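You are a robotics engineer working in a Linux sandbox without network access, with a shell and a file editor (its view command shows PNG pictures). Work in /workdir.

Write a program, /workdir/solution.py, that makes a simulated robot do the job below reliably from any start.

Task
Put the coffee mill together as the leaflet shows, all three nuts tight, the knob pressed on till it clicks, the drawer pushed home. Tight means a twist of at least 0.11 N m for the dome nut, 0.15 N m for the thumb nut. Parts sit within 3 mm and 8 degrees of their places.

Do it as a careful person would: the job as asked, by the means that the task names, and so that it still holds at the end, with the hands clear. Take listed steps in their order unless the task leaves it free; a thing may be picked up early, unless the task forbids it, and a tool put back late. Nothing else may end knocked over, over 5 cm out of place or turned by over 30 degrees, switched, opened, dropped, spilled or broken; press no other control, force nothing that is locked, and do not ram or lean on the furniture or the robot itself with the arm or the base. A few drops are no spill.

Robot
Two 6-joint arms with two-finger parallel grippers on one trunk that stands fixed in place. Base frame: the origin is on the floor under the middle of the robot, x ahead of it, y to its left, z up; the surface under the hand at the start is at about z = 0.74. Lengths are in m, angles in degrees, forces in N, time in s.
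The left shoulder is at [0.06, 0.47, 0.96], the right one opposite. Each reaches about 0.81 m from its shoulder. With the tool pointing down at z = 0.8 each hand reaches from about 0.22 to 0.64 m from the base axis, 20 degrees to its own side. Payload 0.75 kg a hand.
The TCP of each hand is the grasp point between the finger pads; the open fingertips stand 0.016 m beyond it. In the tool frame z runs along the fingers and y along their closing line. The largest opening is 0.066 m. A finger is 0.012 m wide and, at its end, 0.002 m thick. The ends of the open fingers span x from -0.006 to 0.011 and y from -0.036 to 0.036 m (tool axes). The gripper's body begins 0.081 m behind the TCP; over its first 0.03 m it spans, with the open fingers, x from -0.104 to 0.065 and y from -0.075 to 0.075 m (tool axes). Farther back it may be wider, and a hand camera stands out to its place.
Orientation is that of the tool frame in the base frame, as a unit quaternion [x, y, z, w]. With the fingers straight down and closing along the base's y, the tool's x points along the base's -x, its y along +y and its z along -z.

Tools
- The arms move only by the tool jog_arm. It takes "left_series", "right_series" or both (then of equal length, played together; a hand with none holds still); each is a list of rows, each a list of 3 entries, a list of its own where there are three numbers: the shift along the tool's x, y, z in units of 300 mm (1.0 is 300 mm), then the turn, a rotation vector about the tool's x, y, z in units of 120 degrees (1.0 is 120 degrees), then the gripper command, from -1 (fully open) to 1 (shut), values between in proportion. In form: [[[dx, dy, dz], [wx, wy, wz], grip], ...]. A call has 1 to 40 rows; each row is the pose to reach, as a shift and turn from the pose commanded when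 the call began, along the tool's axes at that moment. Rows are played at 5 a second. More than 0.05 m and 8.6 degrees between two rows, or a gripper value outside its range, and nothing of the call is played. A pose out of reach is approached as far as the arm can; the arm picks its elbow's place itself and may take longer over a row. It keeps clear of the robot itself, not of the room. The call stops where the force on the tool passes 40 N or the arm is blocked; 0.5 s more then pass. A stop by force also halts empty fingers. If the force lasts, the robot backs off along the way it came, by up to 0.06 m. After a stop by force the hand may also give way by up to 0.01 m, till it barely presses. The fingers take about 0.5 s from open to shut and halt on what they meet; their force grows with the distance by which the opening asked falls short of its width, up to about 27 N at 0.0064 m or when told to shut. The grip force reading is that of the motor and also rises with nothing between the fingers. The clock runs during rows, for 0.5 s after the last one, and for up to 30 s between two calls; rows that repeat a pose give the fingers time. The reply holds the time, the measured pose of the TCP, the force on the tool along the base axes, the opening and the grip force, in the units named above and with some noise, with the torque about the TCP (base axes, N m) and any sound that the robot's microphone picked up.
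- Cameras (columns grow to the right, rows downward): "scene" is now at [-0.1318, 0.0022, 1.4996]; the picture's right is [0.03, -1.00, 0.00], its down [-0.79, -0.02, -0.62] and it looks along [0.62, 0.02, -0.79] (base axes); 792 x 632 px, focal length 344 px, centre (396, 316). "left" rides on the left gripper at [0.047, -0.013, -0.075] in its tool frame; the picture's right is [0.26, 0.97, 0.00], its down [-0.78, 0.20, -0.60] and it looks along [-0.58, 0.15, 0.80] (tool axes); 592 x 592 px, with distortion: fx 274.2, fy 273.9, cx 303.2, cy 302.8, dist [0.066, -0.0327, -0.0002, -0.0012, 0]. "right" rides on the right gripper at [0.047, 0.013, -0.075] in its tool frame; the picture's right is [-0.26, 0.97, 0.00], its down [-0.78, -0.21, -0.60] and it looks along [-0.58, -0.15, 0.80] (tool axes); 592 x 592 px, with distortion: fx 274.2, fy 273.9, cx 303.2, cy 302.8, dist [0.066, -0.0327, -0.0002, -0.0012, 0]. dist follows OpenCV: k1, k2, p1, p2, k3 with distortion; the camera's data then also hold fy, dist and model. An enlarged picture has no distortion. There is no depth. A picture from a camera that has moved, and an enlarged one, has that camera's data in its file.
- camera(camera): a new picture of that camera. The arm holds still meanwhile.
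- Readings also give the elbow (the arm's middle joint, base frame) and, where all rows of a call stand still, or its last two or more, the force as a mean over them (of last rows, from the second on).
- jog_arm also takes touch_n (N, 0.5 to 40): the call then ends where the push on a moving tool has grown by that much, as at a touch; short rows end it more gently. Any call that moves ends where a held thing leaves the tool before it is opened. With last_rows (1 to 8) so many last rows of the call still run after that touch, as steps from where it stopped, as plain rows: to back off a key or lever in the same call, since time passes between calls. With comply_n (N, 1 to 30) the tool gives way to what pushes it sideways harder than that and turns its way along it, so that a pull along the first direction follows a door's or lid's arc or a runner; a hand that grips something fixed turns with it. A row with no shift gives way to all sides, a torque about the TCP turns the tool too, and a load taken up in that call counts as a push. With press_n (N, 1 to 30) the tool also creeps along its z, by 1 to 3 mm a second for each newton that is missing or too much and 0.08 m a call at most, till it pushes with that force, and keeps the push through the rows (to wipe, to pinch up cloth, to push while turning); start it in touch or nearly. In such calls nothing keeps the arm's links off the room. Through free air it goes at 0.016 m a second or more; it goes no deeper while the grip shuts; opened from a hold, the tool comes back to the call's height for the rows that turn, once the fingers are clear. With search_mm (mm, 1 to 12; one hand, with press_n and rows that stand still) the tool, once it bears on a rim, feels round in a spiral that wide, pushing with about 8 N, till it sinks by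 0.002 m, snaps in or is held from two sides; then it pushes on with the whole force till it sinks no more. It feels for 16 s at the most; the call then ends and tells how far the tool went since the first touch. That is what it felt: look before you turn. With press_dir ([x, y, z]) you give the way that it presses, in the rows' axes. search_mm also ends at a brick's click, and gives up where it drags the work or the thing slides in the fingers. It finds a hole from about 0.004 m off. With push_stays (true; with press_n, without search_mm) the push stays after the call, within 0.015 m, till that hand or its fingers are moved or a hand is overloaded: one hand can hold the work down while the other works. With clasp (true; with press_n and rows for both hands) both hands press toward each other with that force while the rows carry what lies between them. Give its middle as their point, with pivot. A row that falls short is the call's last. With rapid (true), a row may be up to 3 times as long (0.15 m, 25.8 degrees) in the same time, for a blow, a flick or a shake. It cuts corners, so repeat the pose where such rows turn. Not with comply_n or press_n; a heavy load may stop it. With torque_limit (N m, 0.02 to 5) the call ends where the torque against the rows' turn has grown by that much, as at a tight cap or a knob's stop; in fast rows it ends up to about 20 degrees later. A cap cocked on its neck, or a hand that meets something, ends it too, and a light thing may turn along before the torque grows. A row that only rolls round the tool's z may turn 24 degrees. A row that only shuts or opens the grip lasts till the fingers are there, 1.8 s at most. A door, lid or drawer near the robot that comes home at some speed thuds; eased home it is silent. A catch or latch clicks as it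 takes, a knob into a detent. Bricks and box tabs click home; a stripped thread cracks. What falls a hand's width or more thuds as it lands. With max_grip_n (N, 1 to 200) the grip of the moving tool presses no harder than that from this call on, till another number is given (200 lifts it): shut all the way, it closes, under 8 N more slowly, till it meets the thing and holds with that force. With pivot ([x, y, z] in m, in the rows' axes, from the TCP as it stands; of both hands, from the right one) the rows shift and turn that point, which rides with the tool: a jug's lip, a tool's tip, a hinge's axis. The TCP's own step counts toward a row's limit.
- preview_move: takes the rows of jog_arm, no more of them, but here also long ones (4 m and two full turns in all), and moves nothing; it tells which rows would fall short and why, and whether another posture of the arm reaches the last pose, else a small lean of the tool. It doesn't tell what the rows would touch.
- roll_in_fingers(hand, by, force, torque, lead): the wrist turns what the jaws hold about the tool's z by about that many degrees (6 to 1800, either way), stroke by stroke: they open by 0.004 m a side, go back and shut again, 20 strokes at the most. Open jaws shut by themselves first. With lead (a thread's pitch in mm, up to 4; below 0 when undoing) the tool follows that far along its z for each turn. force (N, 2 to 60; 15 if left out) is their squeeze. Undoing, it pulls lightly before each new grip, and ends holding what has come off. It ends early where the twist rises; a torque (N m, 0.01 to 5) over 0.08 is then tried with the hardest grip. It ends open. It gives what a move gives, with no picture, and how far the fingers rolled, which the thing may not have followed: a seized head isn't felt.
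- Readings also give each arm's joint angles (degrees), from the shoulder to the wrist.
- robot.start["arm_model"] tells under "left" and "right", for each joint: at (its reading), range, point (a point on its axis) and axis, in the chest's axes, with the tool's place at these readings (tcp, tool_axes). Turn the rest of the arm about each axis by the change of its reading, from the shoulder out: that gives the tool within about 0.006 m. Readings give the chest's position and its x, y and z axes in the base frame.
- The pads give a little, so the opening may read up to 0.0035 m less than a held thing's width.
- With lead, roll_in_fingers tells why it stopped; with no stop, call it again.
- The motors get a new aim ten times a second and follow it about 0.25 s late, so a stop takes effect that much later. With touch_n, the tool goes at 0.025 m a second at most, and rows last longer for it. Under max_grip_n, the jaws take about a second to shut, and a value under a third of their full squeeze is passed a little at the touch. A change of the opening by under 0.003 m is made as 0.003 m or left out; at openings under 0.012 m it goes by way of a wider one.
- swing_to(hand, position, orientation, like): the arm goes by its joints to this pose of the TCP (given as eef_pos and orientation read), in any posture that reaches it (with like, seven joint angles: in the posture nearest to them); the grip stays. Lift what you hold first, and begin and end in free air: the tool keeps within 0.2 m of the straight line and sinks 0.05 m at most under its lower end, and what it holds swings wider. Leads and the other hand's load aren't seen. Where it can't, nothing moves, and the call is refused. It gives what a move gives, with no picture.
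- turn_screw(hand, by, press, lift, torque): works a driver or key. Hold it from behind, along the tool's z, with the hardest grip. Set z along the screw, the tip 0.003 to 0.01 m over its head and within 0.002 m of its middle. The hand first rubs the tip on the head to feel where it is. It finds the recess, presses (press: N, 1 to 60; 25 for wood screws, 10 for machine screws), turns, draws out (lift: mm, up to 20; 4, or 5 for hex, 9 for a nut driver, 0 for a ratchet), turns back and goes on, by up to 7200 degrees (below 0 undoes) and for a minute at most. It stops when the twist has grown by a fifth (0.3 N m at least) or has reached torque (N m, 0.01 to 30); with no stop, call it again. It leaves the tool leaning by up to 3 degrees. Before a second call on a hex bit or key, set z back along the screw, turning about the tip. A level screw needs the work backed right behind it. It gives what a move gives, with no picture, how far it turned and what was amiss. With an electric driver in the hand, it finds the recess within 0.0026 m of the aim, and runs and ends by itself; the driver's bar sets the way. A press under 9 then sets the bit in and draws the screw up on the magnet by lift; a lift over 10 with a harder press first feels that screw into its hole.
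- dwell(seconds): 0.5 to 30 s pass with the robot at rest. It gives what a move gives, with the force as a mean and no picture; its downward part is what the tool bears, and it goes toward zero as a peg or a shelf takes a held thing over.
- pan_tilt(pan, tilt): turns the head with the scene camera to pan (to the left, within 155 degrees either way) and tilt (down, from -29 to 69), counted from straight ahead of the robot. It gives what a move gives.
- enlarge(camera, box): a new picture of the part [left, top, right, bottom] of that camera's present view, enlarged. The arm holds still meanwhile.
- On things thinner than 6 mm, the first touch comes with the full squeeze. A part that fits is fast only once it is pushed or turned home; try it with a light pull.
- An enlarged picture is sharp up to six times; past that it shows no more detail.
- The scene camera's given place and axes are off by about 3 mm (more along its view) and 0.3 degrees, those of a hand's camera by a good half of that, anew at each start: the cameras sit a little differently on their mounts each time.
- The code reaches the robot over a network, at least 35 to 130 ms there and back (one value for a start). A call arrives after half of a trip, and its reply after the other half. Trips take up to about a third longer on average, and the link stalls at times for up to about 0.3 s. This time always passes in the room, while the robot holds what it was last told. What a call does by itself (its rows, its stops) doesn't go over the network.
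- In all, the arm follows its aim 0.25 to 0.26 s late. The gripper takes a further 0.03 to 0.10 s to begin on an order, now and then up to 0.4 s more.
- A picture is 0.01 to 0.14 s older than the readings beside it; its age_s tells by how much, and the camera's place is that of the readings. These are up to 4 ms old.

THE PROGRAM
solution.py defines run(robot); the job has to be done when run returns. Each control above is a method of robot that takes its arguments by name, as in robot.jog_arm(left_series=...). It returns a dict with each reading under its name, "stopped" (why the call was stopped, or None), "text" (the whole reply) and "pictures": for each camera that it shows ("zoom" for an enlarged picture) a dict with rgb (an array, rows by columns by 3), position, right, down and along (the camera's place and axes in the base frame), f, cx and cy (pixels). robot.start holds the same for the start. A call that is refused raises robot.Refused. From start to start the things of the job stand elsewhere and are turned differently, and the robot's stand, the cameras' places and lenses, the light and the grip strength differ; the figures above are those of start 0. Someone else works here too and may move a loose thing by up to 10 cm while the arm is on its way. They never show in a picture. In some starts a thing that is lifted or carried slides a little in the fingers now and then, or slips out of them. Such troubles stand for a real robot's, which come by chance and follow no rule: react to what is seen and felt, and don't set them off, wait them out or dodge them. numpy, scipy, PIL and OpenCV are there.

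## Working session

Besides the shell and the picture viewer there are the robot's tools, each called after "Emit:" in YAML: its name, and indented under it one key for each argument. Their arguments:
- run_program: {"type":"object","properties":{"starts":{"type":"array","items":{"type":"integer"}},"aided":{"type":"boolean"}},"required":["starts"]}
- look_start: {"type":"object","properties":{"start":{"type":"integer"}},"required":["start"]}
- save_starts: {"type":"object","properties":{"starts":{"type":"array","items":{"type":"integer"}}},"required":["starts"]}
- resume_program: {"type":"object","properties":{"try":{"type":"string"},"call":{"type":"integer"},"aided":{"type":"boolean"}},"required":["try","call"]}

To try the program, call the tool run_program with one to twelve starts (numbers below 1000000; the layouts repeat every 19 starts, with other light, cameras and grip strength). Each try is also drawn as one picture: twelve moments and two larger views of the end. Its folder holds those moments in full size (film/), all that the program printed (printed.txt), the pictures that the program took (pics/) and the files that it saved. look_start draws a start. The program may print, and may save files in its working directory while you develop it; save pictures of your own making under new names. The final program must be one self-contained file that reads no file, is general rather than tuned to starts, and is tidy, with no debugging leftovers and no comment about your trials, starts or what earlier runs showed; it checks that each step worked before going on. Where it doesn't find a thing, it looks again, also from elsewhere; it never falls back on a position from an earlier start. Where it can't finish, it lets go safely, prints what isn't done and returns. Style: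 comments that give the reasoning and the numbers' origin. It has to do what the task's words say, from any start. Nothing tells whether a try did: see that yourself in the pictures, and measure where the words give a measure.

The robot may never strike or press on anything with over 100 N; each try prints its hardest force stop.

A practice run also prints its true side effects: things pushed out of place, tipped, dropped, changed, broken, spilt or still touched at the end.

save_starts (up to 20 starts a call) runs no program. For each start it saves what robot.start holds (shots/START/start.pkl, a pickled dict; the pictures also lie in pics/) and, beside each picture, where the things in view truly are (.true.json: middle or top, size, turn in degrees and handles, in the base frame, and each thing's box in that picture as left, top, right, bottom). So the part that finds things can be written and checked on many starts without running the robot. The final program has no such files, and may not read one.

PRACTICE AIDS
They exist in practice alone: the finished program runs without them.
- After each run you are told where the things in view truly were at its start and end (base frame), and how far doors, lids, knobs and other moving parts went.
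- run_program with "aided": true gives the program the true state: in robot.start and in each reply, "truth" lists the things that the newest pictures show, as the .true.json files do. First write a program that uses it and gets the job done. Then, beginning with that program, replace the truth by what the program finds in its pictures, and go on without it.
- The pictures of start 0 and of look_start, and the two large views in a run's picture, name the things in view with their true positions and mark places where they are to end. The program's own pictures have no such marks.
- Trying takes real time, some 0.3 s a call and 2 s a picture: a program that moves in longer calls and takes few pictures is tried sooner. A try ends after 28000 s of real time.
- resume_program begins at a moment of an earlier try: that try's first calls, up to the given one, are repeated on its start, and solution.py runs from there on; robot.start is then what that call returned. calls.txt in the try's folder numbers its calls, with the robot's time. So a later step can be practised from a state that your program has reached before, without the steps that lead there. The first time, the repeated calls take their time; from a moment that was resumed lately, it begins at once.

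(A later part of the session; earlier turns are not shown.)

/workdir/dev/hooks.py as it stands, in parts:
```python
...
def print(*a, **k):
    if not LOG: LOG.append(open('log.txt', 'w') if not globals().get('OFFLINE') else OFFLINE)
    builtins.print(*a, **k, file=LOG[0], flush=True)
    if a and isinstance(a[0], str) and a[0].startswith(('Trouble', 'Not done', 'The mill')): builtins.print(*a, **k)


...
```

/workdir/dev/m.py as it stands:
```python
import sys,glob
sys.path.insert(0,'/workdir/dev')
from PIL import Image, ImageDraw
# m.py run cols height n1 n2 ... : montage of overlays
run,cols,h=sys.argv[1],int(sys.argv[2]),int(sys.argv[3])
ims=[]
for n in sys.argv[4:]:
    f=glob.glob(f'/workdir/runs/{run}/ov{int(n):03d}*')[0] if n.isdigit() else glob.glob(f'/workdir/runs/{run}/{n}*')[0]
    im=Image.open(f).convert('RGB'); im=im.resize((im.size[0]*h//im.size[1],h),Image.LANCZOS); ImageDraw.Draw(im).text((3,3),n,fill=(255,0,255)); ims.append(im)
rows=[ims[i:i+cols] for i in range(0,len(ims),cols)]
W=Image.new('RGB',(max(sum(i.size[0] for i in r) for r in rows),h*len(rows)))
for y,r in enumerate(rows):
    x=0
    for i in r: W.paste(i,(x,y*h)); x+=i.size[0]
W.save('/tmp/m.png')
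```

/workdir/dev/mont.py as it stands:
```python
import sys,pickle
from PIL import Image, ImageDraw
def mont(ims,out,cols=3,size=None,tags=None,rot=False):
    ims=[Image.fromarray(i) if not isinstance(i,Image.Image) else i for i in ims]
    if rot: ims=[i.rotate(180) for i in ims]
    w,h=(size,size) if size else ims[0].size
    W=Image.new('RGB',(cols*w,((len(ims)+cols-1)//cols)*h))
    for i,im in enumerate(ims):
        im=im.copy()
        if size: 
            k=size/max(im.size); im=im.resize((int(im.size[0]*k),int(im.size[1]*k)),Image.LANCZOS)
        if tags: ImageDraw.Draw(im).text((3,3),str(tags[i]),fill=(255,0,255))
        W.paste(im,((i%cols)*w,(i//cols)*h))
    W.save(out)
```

```bash
cd /workdir; python dev/m.py 036_start7 2 560 32 33 37 38 >/dev/null; awk '/^plan drawer/{p=1} p' runs/036_start7/log.txt | cut -c1-170 | sed -E 's/ +/ /g' | head -150 | tail -125
```

```text
 creep [-4.7 -4.7 -6.5] [-0.5 -0.3 0.3] lead [ 0.7 -3.7 6.2] f [-2.7 2.9 3.5]
 creep [-4.2 -2.8 -5.7] [-0.4 -0.1 0.3] lead [-0.2 -3.3 4.7] f [ 1.4 -0.2 4.1]
 creep [-2.6 -2.1 -0. ] [-0.2 -0.1 -0.2] lead [ 0.1 -4. 8. ] f [ 8.3 -5.4 2.4]
 creep [-0.5 0.1 1.2] [-0.2 -0.1 -0.1] lead [-0.1 -3.7 8. ] f [ 8.9 -5.1 2.1]
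 fit 33 call 189 t 266.6: case [-0.3 -0.4 0.4] [-0.1 -0. 0. ]; drawer [ 0. -0.1 0.3] [-0.3 -0.2 0. ] | case:0.99(269)/0.00(0) drawer:0.97(378)/0.80(379)
 creep [-5.2 -5.8 -7.6] [ 0.1 -0.1 -0.3] lead [ 2. -3.2 7.7] f [ 8.9 -5.1 2.1]
 creep [-5.9 -5.5 -6.5] [-0. -0.1 -0.1] lead [ 0.4 -4.2 7.5] f [ 7.9 -3.6 2.8]
 creep [-4.2 -4.2 -5. ] [-0. -0.1 -0.1] lead [ 0.8 -4.1 7.9] f [ 9.3 -5.9 1.6]
 creep [-2.7 -3. -4.6] [ 0.1 -0. 0.1] lead [ 1.1 -4. 7.2] f [-12.6 10.3 2.9]
 creep [-1.6 -2.9 -3.8] [-0. -0.2 0.3] lead [ 1.1 -4.7 6.4] f [-10.4 8.1 3.9]
 creep [-1. -0.3 -1.2] [ 0. -0. 0.1] lead [ 1.3 -3.4 7.5] f [ 5.6 -3.1 3.6]
 creep [-0.6 0.8 -0.9] [0.2 0.1 0.1] lead [ 0.6 -3.2 6.3] f [ 5.8 -4.3 2.4]
 creep [-0.3 0.6 0.7] [0.2 0.1 0.1] lead [ 0.4 -3.1 7.3] f [ 2.9 -1.3 1.4]
 creep [-0.1 0.7 0.9] [0.2 0.1 0.1] lead [-0. -3.2 7.2] f [ 8.6 -5.3 3.5]
 creep [0.1 0.7 1. ] [ 0.1 0.1 -0. ] lead [-0.4 -3.4 6.9] f [ 4.2 -1.3 3.8]
drawer [ -0.5 -87. 2. ] [-0. 0.1 0. ]
 creep [-2.9 -2. -2.9] [ 0.1 0.1 -0. ] lead [-0.4 -3.4 6.9] f [ 4.2 -1.3 3.8]
 creep [-3. -1.9 -2.9] [ 0.1 0.1 -0.2] lead [-1.7 -4.3 5.8] f [10.9 -5.7 5.1]
 creep [-3.1 -1.9 -1.4] [ 0.1 0.2 -0.3] lead [-2.9 -5.3 5.9] f [14.4 -7.3 4.3]
 creep [-3.1 -1.6 -0.8] [ 0.2 0.2 -0.4] lead [-4.3 -6.4 5.6] f [14. -5.6 4.5]
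 creep [-2.7 -1.2 -0.6] [ 0.2 0.2 -0.4] lead [-5.6 -7.2 5. ] f [ 7.5 -0.9 4.4]
 creep [-1.4 -0.3 -0.5] [-0.1 -0.1 -0.7] lead [-5.8 -7.5 4.2] f [-1.6 7.5 6.2]
 creep [-0.1 0.6 -0.5] [ 0. 0. -0.5] lead [-5.9 -7.5 3.1] f [4.2 2.7 6.5]
 creep [-6.7 -5.5 0.6] [ 0. 0. -0.5] lead [-5.9 -7.5 3.1] f [4.2 2.7 6.5]
 creep [-3.7 -3.2 0.7] [-0. 0.1 0. ] lead [-5.5 -6.8 3.2] f [7.3 0.2 6.2]
 creep [-3.4 -2.8 0.8] [-0. 0.1 0. ] lead [-7.4 -8.3 3.6] f [11.2 -1.7 6.5]
 creep [-0.3 0. 1.3] [-0. 0.2 0.2] lead [-6.6 -7.3 4.2] f [13. -4.5 6.3]
 fit 34 call 209 t 282.7: case [-0.7 -0.2 -0.6] [ 0. -0. 0.]; drawer [ 0. 0.1 -0.9] [ 0.5 -3.9 0.3] | case:0.95(278)/0.00(2) drawer:0.89(349)/0.79(349)
 opening 1 41 0.34 67
drawer [ -0.1 -72.2 -1.1] [ 3.8 -0.1 -0.6]
 creep [-23.2 -22.7 -4.3] [ 2.5 -2.9 0.6] lead [-5. -6.8 4. ] f [13. -4.5 6.3]
 creep [-24.6 -23. -2.6] [ 2. -2.8 0.3] lead [ -9.1 -10.3 4.8] f [5.1 4.2 7.5]
 creep [-23.7 -22.4 -0.6] [ 1.1 -2.6 -0.1] lead [-10.9 -12.8 5.9] f [ 0.5 11. 5.5]
 creep [-23.7 -22.3 1.5] [ 0.5 -1.7 0.1] lead [-13.8 -14.9 7.2] f [16. 0.7 6.8]
 fit 35 call 214 t 286.0: case [ 0.3 -0.4 -0. ] [0.1 0. 0.1]; drawer [ 0.3 -0. -0.7] [-0.8 -5.7 0.2] | case:0.95(282)/0.00(1) drawer:0.90(353)/0.75(354)
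 opening 1 40 0.29 64
drawer [ 0.6 -68.6 -4.7] [ 7.3 0.1 -0.2]
 fit 36 call 218 t 291.9: case [-0.8 0. -0.3] [-0.1 0. 0. ]; drawer [ 0.1 0.1 -0.2] [-0.2 -4.3 -0.3] | case:0.94(304)/0.00(0) drawer:0.92(389)/0.75(387)
 creep [ -5.8 -9.3 -12.9] [ 2.6 -3.5 -0.2] lead [ 3.4 -2.6 7.7] f [-17.5 14.4 1.9]
 creep [-6.2 -7.3 -9.1] [ 1.3 -2.3 -0.2] lead [ 2.4 -3.4 8.9] f [ 4.3 -3.6 1.4]
 creep [-4.4 -6.3 -7. ] [ 0.4 -1.9 -0.1] lead [ 2.8 -4.2 9. ] f [-7.6 7.1 2.3]
 creep [-4.9 -3.2 -5.8] [ 0.7 -1.1 0.1] lead [ 1.3 -3.5 8.6] f [ 7.8 -6.3 3.2]
 creep [-3. -1. -4.4] [ 0.5 -0.7 0.2] lead [ 1.3 -2.5 7.8] f [ 6.2 -3.7 3.4]
 creep [-1.5 -0.9 -1.5] [ 0.3 -0.5 0.3] lead [ 1. -3.1 8.3] f [ 7.5 -5.8 2.1]
 creep [ 0. -0.2 0.1] [-0.3 -0.2 0.3] lead [ 0.9 -3.4 7.3] f [ 0.4 -0.3 2.8]
 fit 37 call 226 t 298.1: case [-2.3 -2.6 -0.9] [-0.2 0.2 0.2]; drawer [1.1 0. 3.8] [0.2 3.7 0. ] | case:0.95(372)/1.00(50) drawer:0.87(389)/0.85(389)
 opening 1 39 0.68 77
 creep [ -8.8 -10.2 -2.3] [-3.1 2.4 0.7] lead [ 2.6 -3. 7.1] f [ 0.4 -0.3 2.8]
 creep [-7.1 -7. -1.6] [-2.3 1.7 0.4] lead [ 2.8 -2.2 8.8] f [ 7.9 -7.6 2.2]
 creep [-4.6 -4.8 -1.4] [-1.3 0.9 -0. ] lead [ 3.1 -2.6 9.9] f [ 7.9 -8.1 2.1]
 creep [-4. -2.8 -2.3] [-0.7 0.8 0. ] lead [ 1.1 -3.4 8.9] f [ 6.7 -6.6 2.7]
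 creep [-2.9 -1.9 -2.4] [-0.7 0.6 0. ] lead [ 0.3 -3.7 7.7] f [ 3.7 -3.5 2.5]
 creep [-0. 1. -2.8] [ 0.1 0. -0. ] lead [ 1.3 -2.3 6.8] f [ 6.1 -5.6 3.9]
 creep [ 0.3 0.9 -2.4] [ 0.2 -0. 0.1] lead [ 2.4 -1.2 6. ] f [ 5.5 -6. 4. ]
 creep [ 0.5 0.1 -1.7] [ 0.1 -0.1 0.1] lead [ 2.7 -1.5 5.5] f [-2.7 2.3 4.5]
 creep [ 0.5 0.1 -1.7] [ 0.1 -0.1 0.1] lead [ 2.5 -1.9 4.6] f [-1.8 1.7 4.9]
 creep [ 0.3 0.4 -1.6] [0.3 0. 0.2] lead [ 2.2 -1.9 3.9] f [ 4.3 -4.7 6.4]
 creep [ 0. 0.4 -1.2] [ 0.2 -0. -0.2] lead [ 2. -2.2 3.3] f [-9.6 9.2 5.8]
 creep [-0.1 0.5 -1.2] [ 0.2 -0.1 -0.3] lead [ 1.9 -2.2 2.5] f [-8.6 7.5 6.4]
 creep [-0.4 0.9 -1.3] [ 0.2 -0.1 -0.3] lead [ 1.5 -1.8 1.7] f [-8.1 8.6 6.6]
 creep [-0.7 0.2 0.5] [-0.1 0.1 -0.1] lead [ 0.9 -2. 2.4] f [-12.1 12.3 5.5]
 creep [-0.8 0.5 0.4] [0.1 0.2 0. ] lead [ 0.1 -2. 2.1] f [ 4.6 -3.3 7. ]
 creep [-0.8 0.5 0.7] [0. 0.2 0.1] lead [-0.7 -2. 2.1] f [ 6.3 -4.3 6. ]
 creep [-0.7 0.6 1.4] [0.1 0.2 0.1] lead [-1.3 -2. 2.6] f [ 9.4 -4.8 6.1]
 creep [-1. 0.4 2.4] [ 0.1 0.2 -0.1] lead [-2.4 -2.6 3.6] f [10.6 -7.8 6.5]
drawer [ -0.9 -88. 0.7] [-0.1 0.2 0. ]
 creep [-4. -2.4 -1.6] [ 0.1 0.2 -0.1] lead [-2.4 -2.6 3.6] f [10.6 -7.8 6.5]
 creep [-3.9 -2.7 -0.7] [ 0.1 0.3 -0.1] lead [-4.2 -4. 3.6] f [12. -6.5 6.3]
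 creep [-3.6 -2.5 -0.5] [ 0. 0.3 -0.3] lead [-5.6 -5.3 3.3] f [ 5.7 -1.1 6.2]
 creep [-2.9 -2.2 -0.3] [-0.1 0.3 -0.4] lead [-6.6 -6.5 2.9] f [4.2 2.1 6. ]
 creep [-2.1 -1.8 -0.1] [-0.1 0.2 -0.3] lead [-7.5 -7.4 2.5] f [ 8.3 -0.4 7. ]
 creep [ 0.3 0.1 -0.1] [-0.1 0.1 -0.1] lead [-6.8 -6.9 1.7] f [-5.9 10.8 6.2]
 creep [-6.2 -6.1 1. ] [-0.1 0.1 -0.1] lead [-6.8 -6.9 1.7] f [-5.9 10.8 6.2]
 creep [-5.8 -5.8 1. ] [-0. 0. -0.] lead [-8.6 -8.6 2.1] f [-2. 8.9 5.1]
 creep [-4.9 -5.1 1. ] [-0.2 -0. -0.1] lead [ -9.9 -10. 2.4] f [-0.7 9.2 7.3]
 creep [-4.5 -4.6 1. ] [-0.1 -0. -0.1] lead [-11.6 -11.5 2.7] f [8. 2.3 6.7]
 creep [-3.5 -3.4 1. ] [-0.2 -0.1 -0.4] lead [-12.7 -12.5 3. ] f [4.3 8.9 8.2]
 creep [-3.1 -2.9 1.1] [-0.2 0. -0.4] lead [-14.4 -14. 3.3] f [12.4 2.2 8. ]
 creep [-2.5 -2.5 1.3] [-0.4 0.1 -0.3] lead [-16. -15.5 3.6] f [5.8 9. 8.8]
 creep [-2.3 -1.9 1.4] [-0.4 0.2 -0.5] lead [-17.8 -16.9 4. ] f [13.5 4.7 8.3]
 creep [-1.8 -1.3 1.4] [-0.4 0.2 -0.5] lead [-19.5 -18.3 4.3] f [12.6 6.5 8.5]
 creep [-1.4 -0.8 1.3] [-0.4 0.2 -0.5] lead [-21.3 -19.6 4.6] f [17.4 2.3 8.3]
 creep [-1.2 -0.3 1.5] [-0.5 0.3 -0.5] lead [-23.3 -21. 5. ] f [23.8 -1. 8.6]
 fit 38 call 260 t 325.6: case [0.7 1.3 0.4] [ 0.2 -0.2 0.1]; drawer [-0.3 -0.4 -0.5] [-0.6 -7. -0. ] | case:0.98(292)/0.00(0) drawer:0.86(363)/0.67(363)
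 opening 1 6 0.41 77
drawer [ 0.4 -68.3 -3.5] [6.7 0.5 0.5]
 creep [-21.3 -19.7 -6.3] [ 5. -4.5 -0.5] lead [-21.4 -20.6 4.6] f [23.8 -1. 8.6]
 creep [-19.7 -16.4 -5.6] [ 3.9 -3.4 -0.5] lead [-22.8 -20. 3.3] f [15.6 5. 9.7]
 creep [-15.2 -12.4 -5.4] [ 3.1 -2.7 -0.5] lead [-21.7 -18.4 2. ] f [ 7.3 11.5 9.6]
 creep [-9.7 -7. -5.1] [ 2.7 -2.1 -0. ] lead [-19.8 -15.3 0.9] f [14.5 3.9 12.5]
 creep [-3.3 -2.7 -5.2] [ 2.3 -1.9 0.1] lead [-17.1 -13.3 -0.4] f [ 4.6 9.8 12.1]
 creep [-2.6 -2. -4.2] [ 1.6 -1.3 0. ] lead [-19.4 -15.1 -1.1] f [10.6 6. 13. ]
 fit 39 call 267 t 330.7: case [ 1.5 -0.6 -0.5] [-0.1 0. -0.1]; drawer [ 0.5 0. -0.7] [ 0.9 0.3 -0. ] | case:0.82(356)/0.76(84) drawer:0.85(313)/0.70(326)
 opening 1 41 0.31 75
drawer [ 2.3 -41.6 2.9] [ 1.6 -0.4 -0.1]
drawer [ 1. -42.5 2.6] [ 1.6 -0.5 -0.3]
 fit 40 call 273 t 338.7: case [-0.9 -1. 1.1] [-0.4 -0.2 0.2]; drawer [ 0.1 1.9 -0.6] [1.7 0.2 0.2] | case:0.91(242)/0.65(20) drawer:0.99(168)/0.91(275)
 opening 1 29 0.64 84
 TRUE drawer [ 0.3 -100.8 8. ] yaw 0 tilt 2 | mine [ 1.1 -102.6 10. ] 0 | case [328. -21.] 133.0
drawer [ 1.1 -40.6 2. ] [ 3.3 -0.3 -0.1]
 creep [ -0.4 -2.7 -45.1] [-0.8 -0.1 0.2] lead [ 3.3 -1.2 2. ] f [ 5.1 -3.4 4.2]
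 creep [ -1.8 -1.7 -26.4] [-0.1 0.3 -0. ] lead [ 1.5 -2.7 2.7] f [ 5.4 -3. 4.5]
 creep [ 2. -1.6 -6.2] [-0.3 -0.7 0.1] lead [ 3.4 -4.1 5. ] f [-12.5 11.2 4.2]
 creep [ 0.6 -0.4 2.1] [-0.3 -0.7 0.1] lead [ 3.8 -4.3 7.1] f [-16.5 13.1 4.7]
 creep [-39. -38.1 2.9] [-0.3 -0.7 0.1] lead [ 3.8 -4.3 7.1] f [-16.5 13.1 4.7]
 creep [-38.6 -34.6 3.9] [-0. 0.1 0.1] lead [ 1.6 -4. 9.2] f [ 9.8 -5.9 0.7]
 creep [-34.5 -33.2 6.5] [-0.2 -0.2 0.4] lead [ 2.3 -4.7 13.6] f [11.8 -8.4 -1.9]
 creep [-30.2 -31.6 9.5] [-0.2 -0.7 0.1] lead [ 3.6 -5.9 19.6] f [ 16.9 -10.9 -4.6]
 creep [-26. -29.6 12. ] [-0.8 -0.9 -0.2] lead [ 5.3 -7.2 26.7] f [ 19.8 -13.4 -7.9]
 creep [-24. -26.1 6.7] [-0.5 -0.7 -0.1] lead [ 5.4 -7.6 27.3] f [ 20.9 -14. -8.6]
 creep [-22. -22.2 3.5] [-0.4 -0.2 -0. ] lead [ 5.2 -7.2 27.4] f [ 20.9 -14.2 -8.4]
 creep [-19.7 -19.5 1.7] [-0.1 -0.3 0.1] lead [ 4.8 -7.6 27.3] f [ 19.9 -14.3 -7.4]
 creep [-16.9 -16.9 1.3] [ 0.1 -0.2 0. ] lead [ 4.8 -8. 27.7] f [ 21.2 -15. -8.9]
 creep [-14. -14. 1.1] [-0.1 0.2 -0.1] lead [ 5. -8.1 28. ] f [ 19.7 -14.2 -7.4]
 creep [-11.4 -11.1 0.7] [-0.1 0.2 -0.1] lead [ 4.8 -8.2 28.1] f [ 20.5 -14.9 -7.1]
 creep [-8.7 -7.4 -0.3] [-0.1 0.2 -0.1] lead [ 4.7 -7.3 27.4] f [ 19.7 -14.7 -7.9]
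 creep [-6.2 -5.4 -0.5] [-0. 0. -0.2] lead [ 3.9 -7.9 27. ] f [ 7. -3.7 -6.1]
 creep [-6.2 -5.1 -0.7] [-0.1 -0.1 -0.2] lead [ 0.8 -10.2 26.5] f [18.6 -9.6 -5.2]
 creep [-6.5 -5.2 0.4] [-0.1 0.1 -0.4] lead [ -2.5 -12.8 27.3] f [ 21.9 -11.8 -8. ]
 creep [-6.4 -5. 1. ] [-0. 0.4 -0.6] lead [ -5.7 -15.1 28.1] f [22.8 -9.8 -7.4]
 fit 41 call 295 t 359.3: case [1.2 2.7 0.9] [ 0.4 -0.1 -0.1]; drawer [-0.2 -0.3 1.7] [-0.4 -0.1 0.1] | case:0.96(376)/0.90(69) drawer:0.97(123)/0.94(206)
 TRUE drawer [ -0.3 -61.9 10. ] yaw 0 tilt 0 | mine [ -0.2 -62.3 9.7] 0 | case [328. -21.] 133.0
drawer [-0.2 -0.3 1.7] [-0.4 -0.1 0.1]
=== s03 at call 295 t 359.3 cpu 57
The mill is put together.
```

View /tmp/m.png

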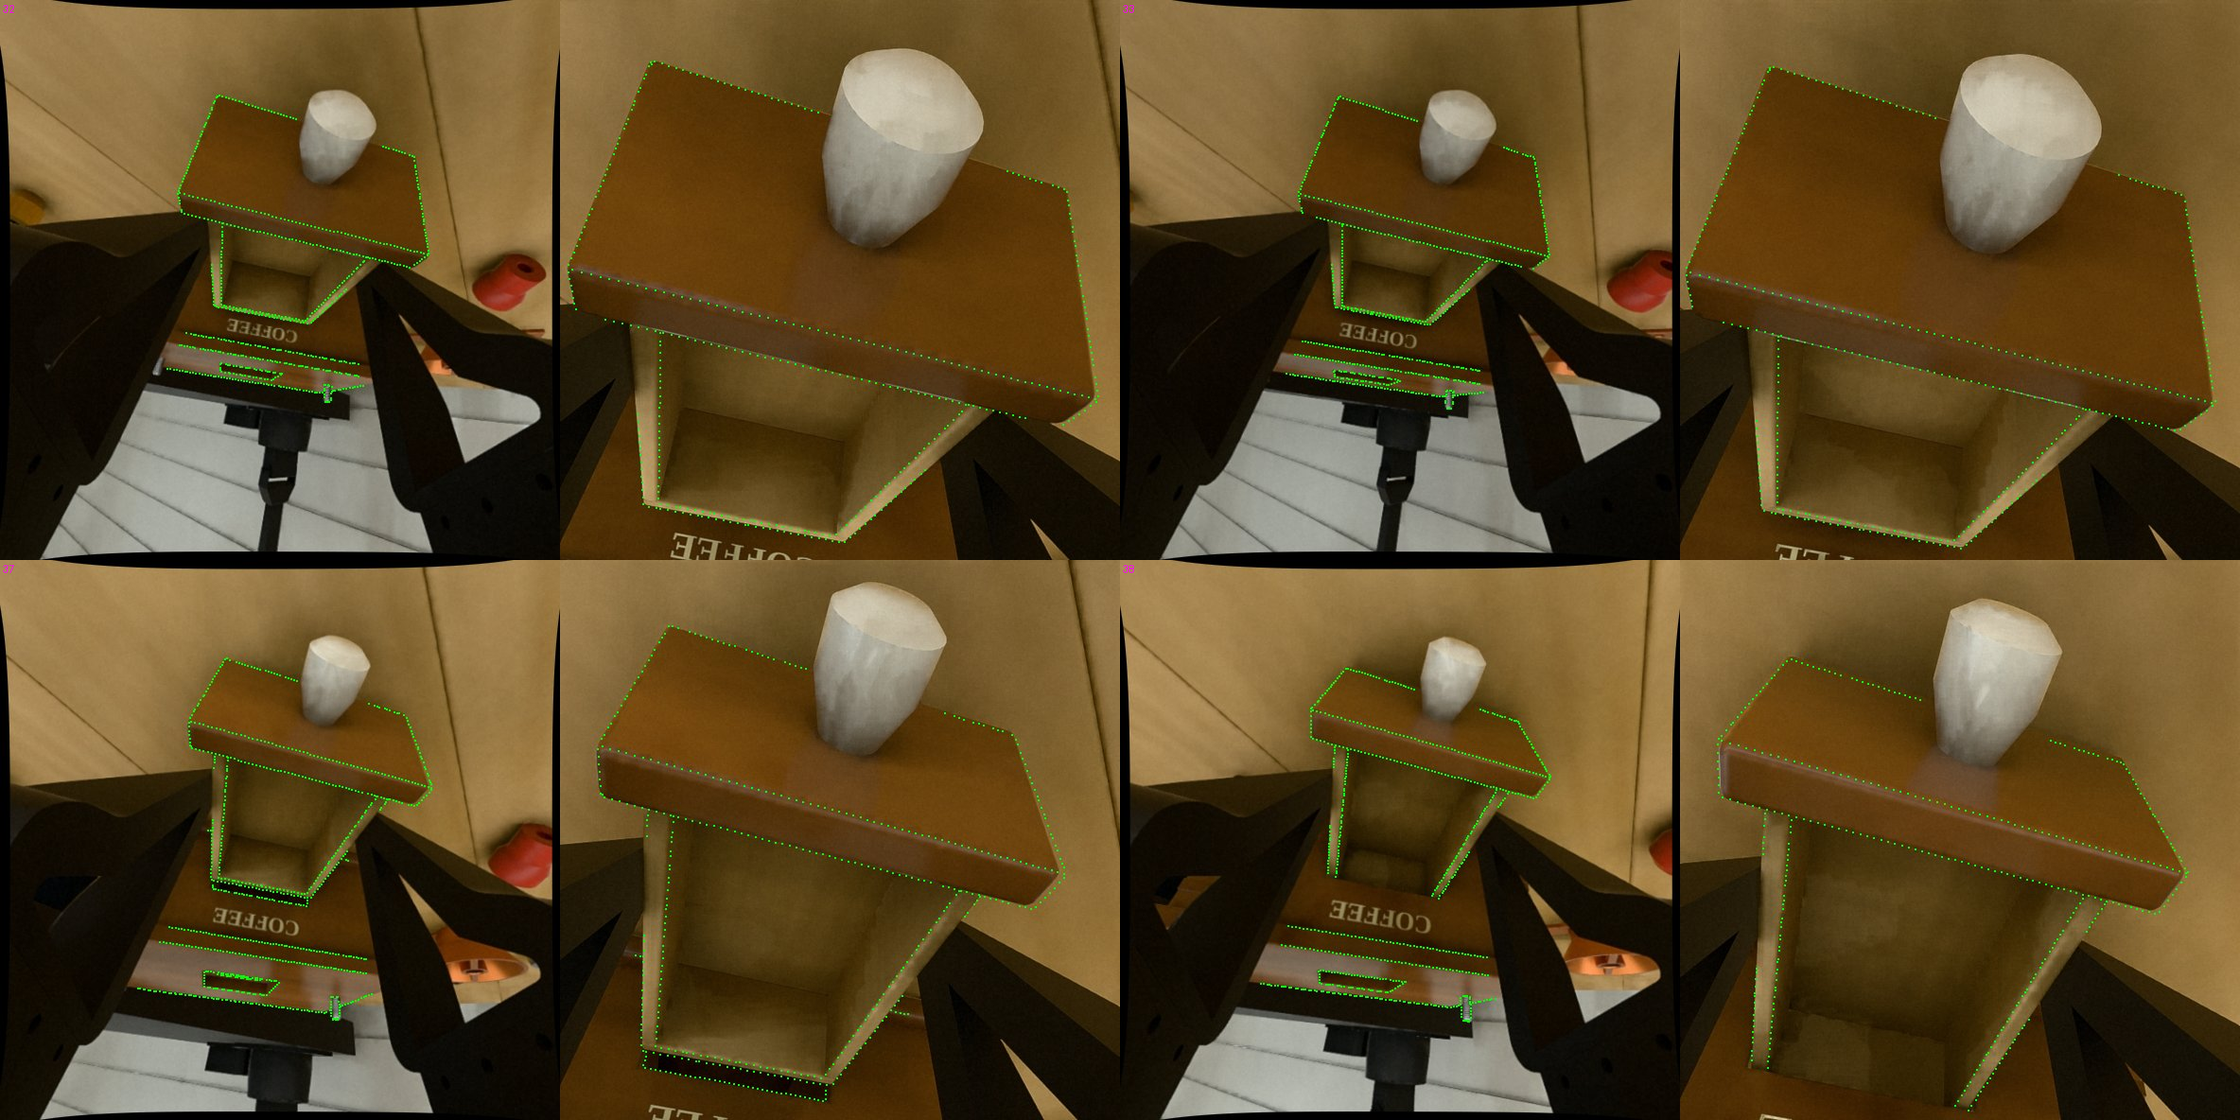

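```bash
cd /workdir; python /tmp/a.py | cut -c1-200; cat dev/rf.py
```

```text
6 28 mid mine [  -0.1 -139.6   51.6] [-0.5 -0.2 -0.1] true [  -1.  -140.9   51. ] 1 0 case z -0.8 [ 0.4 -0.5]
6 29 mid mine [   1.1 -127.5   39.1] [0.3 0.1 0.3] true [   0.4 -127.5   38. ] 0 0 case z -0.8 [ 0.5 -0.3]
6 30 mid mine [  -1.9 -116.6   24.3] [ 8.3  0.7 -0.2] true [  -1.3 -118.8   24. ] 7 1 case z -2.3 [-1.  -0.4]
6 31 mid mine [  -1.5 -140.8   51.5] [ 1.4 -0.1  0.4] true [  -0.7 -142.9   52. ] 0 1 case z -1.0 [-0.4 -0.2]
6 32 mid mine [   0.1 -129.5   39.4] [-0.2  0.  -0.1] true [   1.1 -130.2   39. ] 1 1 case z -0.5 [ 0.2 -0.2]
6 33 mid mine [  -1.1 -117.3   25.1] [ 7.  -0.3 -1.8] true [   0.1 -118.9   24. ] 7 -1 case z -0.3 [ 0.1 -0.3]
6 34 mid mine [  -1.9 -140.9   51.1] [0.1 1.2 0.2] true [  -2.1 -141.4   50. ] 1 1 case z -0.4 [ 0.2 -0.2]
6 35 mid mine [   1.6 -129.6   40.3] [0.2 0.6 0.5] true [   1.2 -128.8   39. ] 0 1 case z -0.6 [ 0.3 -0.2]
6 36 mid mine [  -0.4 -116.1   26.3] [ 7.4 -0.8 -0.4] true [  -0.5 -115.3   25. ] 7 0 case z -0.2 [ 0.3 -0.3]
6 37 mid mine [  -1.3 -141.4   49.1] [1.6 1.7 0.7] true [  -2.7 -139.3   47. ] 2 1 case z -1.0 [ 0.3 -0.2]
6 38 mid mine [   2.  -128.2   40. ] [0.2 2.  0.4] true [   0.6 -125.3   38. ] 2 0 case z -0.8 [ 0.4 -0.3]
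6 39 mid mine [  -0.3 -105.9   22.1] [ 7.2 -0.3  1.6] true [   3.5 -117.3   24. ] 7 4 case z 2.5 [-0.5 -0.2]
6 40 mid mine [ -1.2 -69.5  25.6] [ 1.8  0.1 -0.4] true [   6.4 -108.1   26. ] 7 7 case z -0.4 [-0.5 -0.3]
7 32 mid mine [   3.7 -140.1   46.3] [-0.7 -1.  -0.4] true [   2.1 -141.4   46. ] 2 -1 case z 2.3 [0.5 0.1]
7 33 mid mine [   0.9 -126.5   38.6] [ 0.2 -0.   0.3] true [  -0.5 -128.1   38. ] 1 0 case z 2.7 [0.6 0.2]
7 34 mid mine [   0.1 -104.9   28.9] [ 3.8 -0.1 -0.6] true [  -1.3 -105.5   28. ] 3 -1 case z 2.1 [0.6 0.2]
7 35 mid mine [   0.7 -102.6   27. ] [ 7.3  0.1 -0.2] true [   0.  -102.6   26. ] 6 0 case z 2.1 [0.6 0.2]
7 36 mid mine [   2.8 -139.5   48.8] [ 4.3 -0.5  0.2] true [   2.  -138.6   47. ] 4 0 case z 1.8 [0.7 0.2]
7 37 mid mine [   0.5 -130.6   37.3] [-3.9 -0.6 -0.7] true [   0.2 -125.9   35. ] 4 0 case z 1.0 [0.9 0.3]
7 38 mid mine [   0.3 -102.1   28. ] [6.7 0.5 0.5] true [ -0.1 -99.8  26. ] 6 1 case z 1.4 [0.7 0.3]
7 39 mid mine [  2.2 -73.5  31.8] [ 1.6 -0.4 -0.1] true [  0.3 -70.   30. ] 1 0 case z 0.8 [0.7 0.3]
7 40 mid mine [  1.  -73.1  31.7] [ 3.3 -0.3 -0.1] true [  0.3 -70.   30. ] 2 0 case z 1.9 [0.8 0.8]
7 41 mid mine [ -0.3 -31.4  29.5] [-0.4 -0.1  0.1] true [ -0.3 -31.1  30. ] 0 0 case z 2.8 [0.5 0.5]
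5 34 mid mine [  -1.1 -140.9   51.6] [-0.4  0.3 -0.4] true [   0.  -142.8   51. ] 1 0 case z 2.9 [1.  0.1]
5 35 mid mine [   0.1 -128.6   39.5] [ 0.2 -0.6 -0.1] true [   0.  -130.1   39. ] 0 0 case z 2.8 [1. 0.]
5 36 mid mine [  -2.6 -118.6   26.4] [ 7.5 -0.7  0.8] true [  -2.8 -118.8   25. ] 6 2 case z 3.0 [1.1 0.1]
5 37 mid mine [  -0.6 -141.3   50.7] [1.5 0.9 0.6] true [  -0.7 -140.7   50. ] 1 1 case z 2.7 [1.1 0. ]
5 38 mid mine [  -4.4 -127.4   40.2] [-0.2  0.5 -0.1] true [  -4.2 -127.3   39. ] 1 0 case z 2.6 [1.1 0. ]
5 39 mid mine [  -1.2 -114.7   27. ] [ 4.9 -0.1  1.3] true [  -2.1 -118.1   27. ] 4 2 case z 3.2 [ 0.9 -0. ]
5 40 mid mine [   0.3 -141.4   50.1] [ 0.6 -0.1  0. ] true [   0.  -142.8   50. ] 0 0 case z 3.3 [ 0.9 -0.1]
5 41 mid mine [  -2.3 -130.    40.9] [0.1 0.4 0.1] true [  -2.8 -130.1   40. ] 1 0 case z 2.9 [ 1.  -0.1]
5 42 mid mine [  -0.3 -113.8   27.4] [3.6 0.1 0.7] true [  -1.4 -117.4   28. ] 3 1 case z 3.5 [ 0.7 -0.2]
5 43 mid mine [  -0.8 -142.8   51.3] [-0.2 -0.2 -0.1] true [  -1.4 -145.7   52. ] 1 0 case z 3.3 [ 0.7 -0.2]
5 44 mid mine [  -2.3 -130.4   40.8] [-0.1  0.1 -0.1] true [  -2.8 -131.5   41. ] 1 0 case z 3.0 [ 0.9 -0.2]
5 45 mid mine [  -1.  -114.    27.8] [ 2.9 -0.6  0.8] true [  -2.1 -118.1   28. ] 2 1 case z 3.3 [ 0.7 -0.2]
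5 46 mid mine [   0.1 -141.1   50.7] [0.5 0.2 0.1] true [  -1.4 -142.8   51. ] 0 0 case z 3.2 [ 0.8 -0.3]
5 47 mid mine [  -2.2 -129.    40.8] [-0.   0.3  0.5] true [  -3.5 -129.4   40. ] 0 0 case z 3.0 [ 0.9 -0.2]
5 48 mid mine [  -2.5 -122.9   29.4] [3.2 0.3 1. ] true [  -2.8 -118.8   27. ] 3 1 case z 2.2 [ 1.2 -0.2]
5 57 mid mine [   1.1 -141.7   49.3] [-1.1 -0.5 -0.3] true [   2.1 -143.5   49. ] 2 0 case z 2.6 [0.8 0. ]
5 58 mid mine [  -1.6 -128.    39.1] [-0.  -0.1 -0.1] true [  -0.7 -129.4   38. ] 1 0 case z 2.7 [1. 0.]
5 59 mid mine [  -1.7 -117.9   28.3] [ 5.1 -0.4 -0.1] true [  -1.4 -118.8   27. ] 4 1 case z 2.8 [1.1 0. ]
5 60 mid mine [   0.8 -139.7   49.6] [2.4 0.4 0.6] true [   1.4 -140.    49. ] 2 1 case z 2.7 [1.1 0. ]
5 61 mid mine [  -0.2 -129.3   39.9] [ 0.3 -0.1  0.4] true [   0.  -128.7   39. ] 0 0 case z 2.8 [1.1 0. ]
{'name': 'grounds drawer', 'centre': [0.431, 0.13, 0.779], 'size': [0.066, 0.112, 0.04], 'yaw': 135.0, 'tilt': 0, 'foot_top_z': [0.759, 0.799]} [0. 0. 0.]
"""offline refit: from rf import *; b,pics,doubts,d=load('020_start1',13); show(b,pics,'/tmp/a.png')"""
import sys,json,glob,os
sys.path.insert(0,'/workdir/dev')
from mont import mont
from PIL import Image
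exec(''.join(open(f).read() for f in sorted(glob.glob('/workdir/src/*.py')))+open('/workdir/dev/hooks.py').read())
os.makedirs('/tmp/rf',exist_ok=True); os.chdir('/tmp/rf')
def picture(path):
    d=json.load(open(path)); d['rgb']=np.array(Image.open(path[:-5]+'.png').convert('RGB')); return Picture(d)
class A:
    parent=None; pieces=staticmethod(Arm.pieces)
def load(run,n,src=None):
    d=pickle.load(open(f'/workdir/runs/{run}/fit{n:03d}.pkl','rb'))
    metas={f:json.load(open(f)) for f in glob.glob(f'/workdir/runs/{src or run}/pics/*.json') if 'true' not in f}
    pics=[]
    for i,(P,G,f,c) in enumerate(d['cams']):
        best=min(metas,key=lambda k:norm(np.array(metas[k]['position'])-G[:3,3])*1000+abs(metas[k]['f']-f)+abs(metas[k]['cx']-.5-c[0])+norm(np.array(metas[k]['along'])-G[:3,2])*100)
        p=picture(best); p.pose=P; p.path=best; p.fingers=[(FINGER,at) for at in d['fingers'][i]] if 'fingers' in d else [x for _,Q,g in d['arms'] for x in Arm.pieces(Q,g)[:2]]; pics.append(p)
    b=Bench.__new__(Bench); b.arms=[]
    for side,P,gap in d['arms']:
        a=A(); a.side,a.pose,a.local,a.gap=side,P,P,gap; b.arms.append(a)
    b.things=[Thing(KINDS[k],l) for k,l,_ in d['things']]
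    for t,(_,_,p) in zip(b.things,d['things']): t.parent=None if p is None else b.things[p] if isinstance(p,int) else b.arms[p=='right']
    b.robot=type('R',(),dict(pics=0,calls=0,t=0,truth=d['truth']))()
    doubts=[]
    for i,axes,spread,pivot,x in d['doubts']:
        D=Doubt.__new__(Doubt); D.thing,D.axes,D.spread,D.pivot,D.x=b.things[i],axes,spread,pivot,x; doubts.append(D)
    b.the=lambda k,n=0:[t for t in b.things if t.kind is k][n]
    return b,pics,doubts,d
def applied(doubts):
    for D in doubts: D.thing.local=D.local(D.x)
def overlay(b,p,only=None,k=1):
    im=cv2.resize(p.rgb,None,fx=k,fy=k,interpolation=cv2.INTER_CUBIC); back=inv(p.pose)
    hands=[(s,lambda x,at=back@at:at,.3*MM) for s,at in p.fingers]
    for t in b.placed:
        if only and t.kind not in only: continue
        s=Sight(p,t.kind.shape,lambda x,t=t:back@t.pose,[(o.kind.shape,lambda x,o=o:back@o.pose,.4*MM) for o in b.placed if o is not t]+hands)
        s.sample(None)
        for u in np.rint((p.pixels(carry(back@t.pose,s.points))+.5)*k-.5).astype(int): im[max(u[1],0):u[1]+2,max(u[0],0):u[0]+2]=(0,255,0)
    return im
def show(b,pics,out='/tmp/a.png',**k): mont([overlay(b,p,**k) for p in pics],out,len(pics))
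def truth(d): return [(t['name'],t['centre'],t['yaw'],t['tilt'],t['foot_top_z']) for t in d['truth']]
def sights_of(b,pictures,doubts):
    ends=np.cumsum([len(d.spread) for d in doubts]); slots={d.thing:(d,slice(e-len(d.spread),e)) for d,e in zip(doubts,ends)}
    def where(t,x):
        local=slots[t][0].local(x[slots[t][1]]) if t in slots else t.local
        return local if t.parent is None else where(t.parent,x)@local
    out=[]
    for p in pictures:
        back=inv(p.pose); places={t:lambda x,t=t,back=back:back@where(t,x) for t in b.placed}
        hands=[(s,lambda x,at=back@at:at,.3*MM) for s,at in p.fingers]
        for t in b.placed:
            if any(t.rides_on(r) for r in slots):
                s=Sight(p,t.kind.shape,places[t],[(o.kind.shape,pl,.4*MM) for o,pl in places.items() if o is not t]+hands); s.kind=t.kind; out.append(s)
    return out,np.concatenate([d.spread for d in doubts])
def bundle(kind,make,P,free,fits,reach=(6,5,4,3,2.5,2,1.5,1.5),sig=2.0):
    """fits: list of (bench,pics,doubts); fits the shape parameters of kind and each fit's unknowns"""
    P=dict(P); P0=dict(P); X=[np.zeros(sum(len(d.spread) for d in f[2])) for f in fits]
    for r in reach:
        kind.shape=sh=make(P); pert=[make({**P,k:P[k]+1e-4}) for k in free]
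        H=np.eye(len(free))/sig**2; bb=np.array([P0[k]-P[k] for k in free])/sig**2; keep=[]
        for gi,f in enumerate(fits):
            sights,sp=sights_of(*f); X[gi]=x=refine(sights,X[gi],sp,reaches=(r,)*2)[0]
            A=np.eye(len(x)); a=-x/sp; B=np.zeros((len(x),len(free)))
            for s in sights:
                if s.support==0: continue
                found,w=s.found; here=s.place(x); eye=inv(here)[:3,3]
                px,n,rates=s.linearise(x,np.diag(sp)); e=((found-px)*n).sum(1)/3; Dm=np.zeros((len(px),len(free)))
                if s.kind is kind:
                    p0=sh.outline(eye)[0]
                    for j,q in enumerate(pert):
                        p1=q.outline(eye)[0]
                        if len(p1)==len(p0): Dm[:,j]=((s.picture.pixels(carry(here,p1[s.index]))-s.picture.pixels(carry(here,p0[s.index])))*n).sum(1)/1e-4/3
                Jx=np.einsum('ni,nik->nk',n,rates)/3
                A+=Jx.T@(Jx*w[:,None]); a+=Jx.T@(w*e); B+=Jx.T@(Dm*w[:,None]); H+=Dm.T@(Dm*w[:,None]); bb+=Dm.T@(w*e)
            H-=B.T@np.linalg.solve(A,B); bb-=B.T@np.linalg.solve(A,a); keep.append((A,a,B,sp))
        dd=np.linalg.solve(H,bb); dd*=min(1,1.5/np.abs(dd).max())
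        for k,v in zip(free,dd): P[k]+=float(v)
        for gi,(A,a,B,sp) in enumerate(keep): X[gi]=X[gi]+np.linalg.solve(A,a-B@dd)*sp
    print(' '.join(f'{k}={P[k]:.2f}({s:.2f})' for k,s in zip(free,np.sqrt(np.diag(np.linalg.inv(H))))))
    kind.shape=make(P)
    for f,x in zip(fits,X):
        i=0
        for d in f[2]: v=x[i:i+len(d.spread)]; i+=len(v); d.thing.local=d.local(v); print('  ',d.thing.kind.name,(v@d.axes)[:3]/MM,(v@d.axes)[3:]/DEG,end='')
        print()
    return P
```

```bash
cd /workdir; python - <<'E'
import cv2,numpy as np,glob
f=sorted(glob.glob('runs/036_start7/ov0[0-2]*case.jpg'));print(f)
E
python dev/m.py 036_start7 4 500 1 2 3 4 5 6 21 40 >/dev/null
```

```text
['runs/036_start7/ov001_case.jpg', 'runs/036_start7/ov002_case.jpg', 'runs/036_start7/ov003_case.jpg', 'runs/036_start7/ov004_case.jpg', 'runs/036_start7/ov005_case.jpg', 'runs/036_start7/ov006_case.jpg', 'runs/036_start7/ov021_case.jpg', 'runs/036_start7/ov022_case.jpg', 'runs/036_start7/ov023_case.jpg', 'runs/036_start7/ov024_case.jpg']
```

View /tmp/m.png

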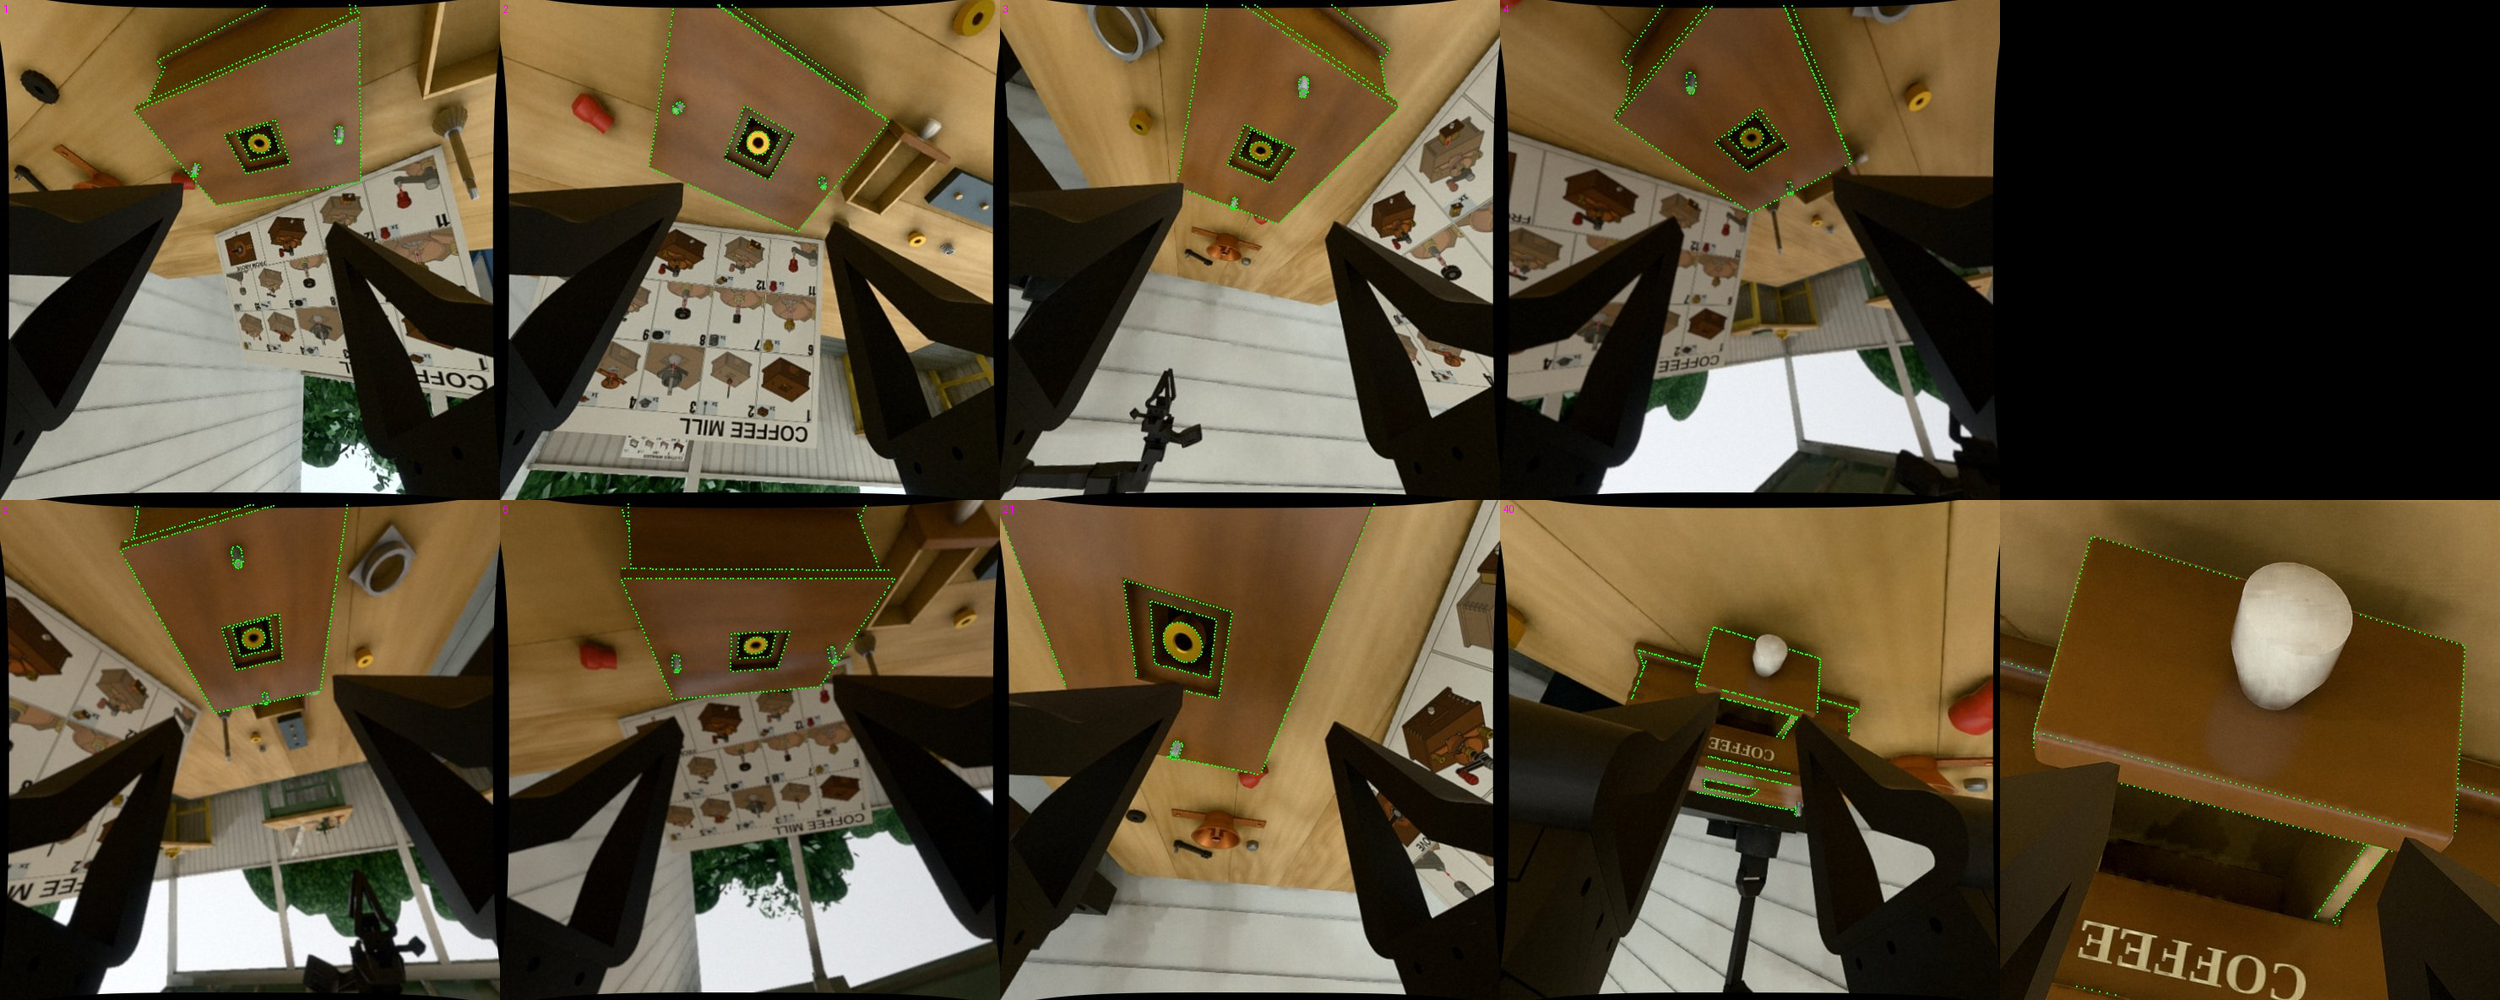

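```bash
cd /workdir; for r in runs/03[4-6]_start*; do awk -v r=$r '/^ fit/{n=$2} /  opening/{ if ($3>45 && $4>0.5) print r, n, $2,$3,$4}' $r/log.txt; done | head -60; grep -n "found\b" src/c_vision.py dev/rf.py | head; ls dev dev/old
```

```text
runs/035_start0  1 51 0.83
runs/035_start0 4 1 46 0.76
runs/035_start0 6 1 52 0.7
runs/035_start0 12 1 51 0.81
runs/035_start2 3 1 51 0.81
runs/035_start3 5 1 46 0.76
runs/035_start8 4 1 49 0.77
runs/036_start5 39 1 48 0.73
runs/036_start5 45 1 49 0.68
runs/036_start5 48 1 53 0.63
runs/036_start5 62 1 49 0.74
runs/036_start5 65 1 48 0.76
runs/036_start5 68 1 56 0.66
runs/036_start5 71 1 56 0.67
runs/036_start5 85 1 48 0.73
runs/036_start5 88 1 51 0.69
runs/036_start5 91 1 51 0.68
runs/036_start5 94 1 54 0.61
runs/036_start6 4 -1 50 0.74
runs/036_start6 5 -1 50 0.71
runs/036_start6 42 1 54 0.85
runs/036_start6 66 1 54 0.86
src/c_vision.py:214:    points that found an edge."""
dev/rf.py:67:                found,w=s.found; here=s.place(x); eye=inv(here)[:3,3]
dev/rf.py:68:                px,n,rates=s.linearise(x,np.diag(sp)); e=((found-px)*n).sum(1)/3; Dm=np.zeros((len(px),len(free)))
dev:
base.py
blob.py
build.sh
caseP.pkl
d1.py
d2.py
dry.sh
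e1.py
e2.py
e3.py
e4.py
e5.pkl
e5.py
e6.py
e7.py
e8.py
e9.py
ed.py
f1.pkl
f1.py
f2.py
f3.py
f4.pkl
f4.py
f5.py
f6.py
f7.py
f8.py
f9.py
g1.py
g2.py
h1.py
h2.py
hooks.py
i1.py
lg.sh
m.py
m0.png
m1.png
mont.py
old
p1.py
resume.py
rf.py
sv.py
t.py
t_drawer.py
viz.py
x1.py
x2.py
x3.py
x4.py
x5.py
x6.py
x7.py
z0.pkl

dev/old:
a_geom.py
b_arm.py
c_vision.py
src_ctx3
src_ctx4awk: fatal: cannot open file `runs/034_start20/log.txt' for reading: No such file or directory
awk: fatal: cannot open file `runs/034_start21/log.txt' for reading: No such file or directory
awk: fatal: cannot open file `runs/034_start22/log.txt' for reading: No such file or directory
awk: fatal: cannot open file `runs/034_start23/log.txt' for reading: No such file or directory
awk: fatal: cannot open file `runs/034_start24/log.txt' for reading: No such file or directory
awk: fatal: cannot open file `runs/034_start25/log.txt' for reading: No such file or directory
awk: fatal: cannot open file `runs/034_start26/log.txt' for reading: No such file or directory
awk: fatal: cannot open file `runs/034_start27/log.txt' for reading: No such file or directory
awk: fatal: cannot open file `runs/034_start28/log.txt' for reading: No such file or directory
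awk: fatal: cannot open file `runs/034_start29/log.txt' for reading: No such file or directory
awk: fatal: cannot open file `runs/034_start30/log.txt' for reading: No such file or directory
awk: fatal: cannot open file `runs/034_start31/log.txt' for reading: No such file or directory
```

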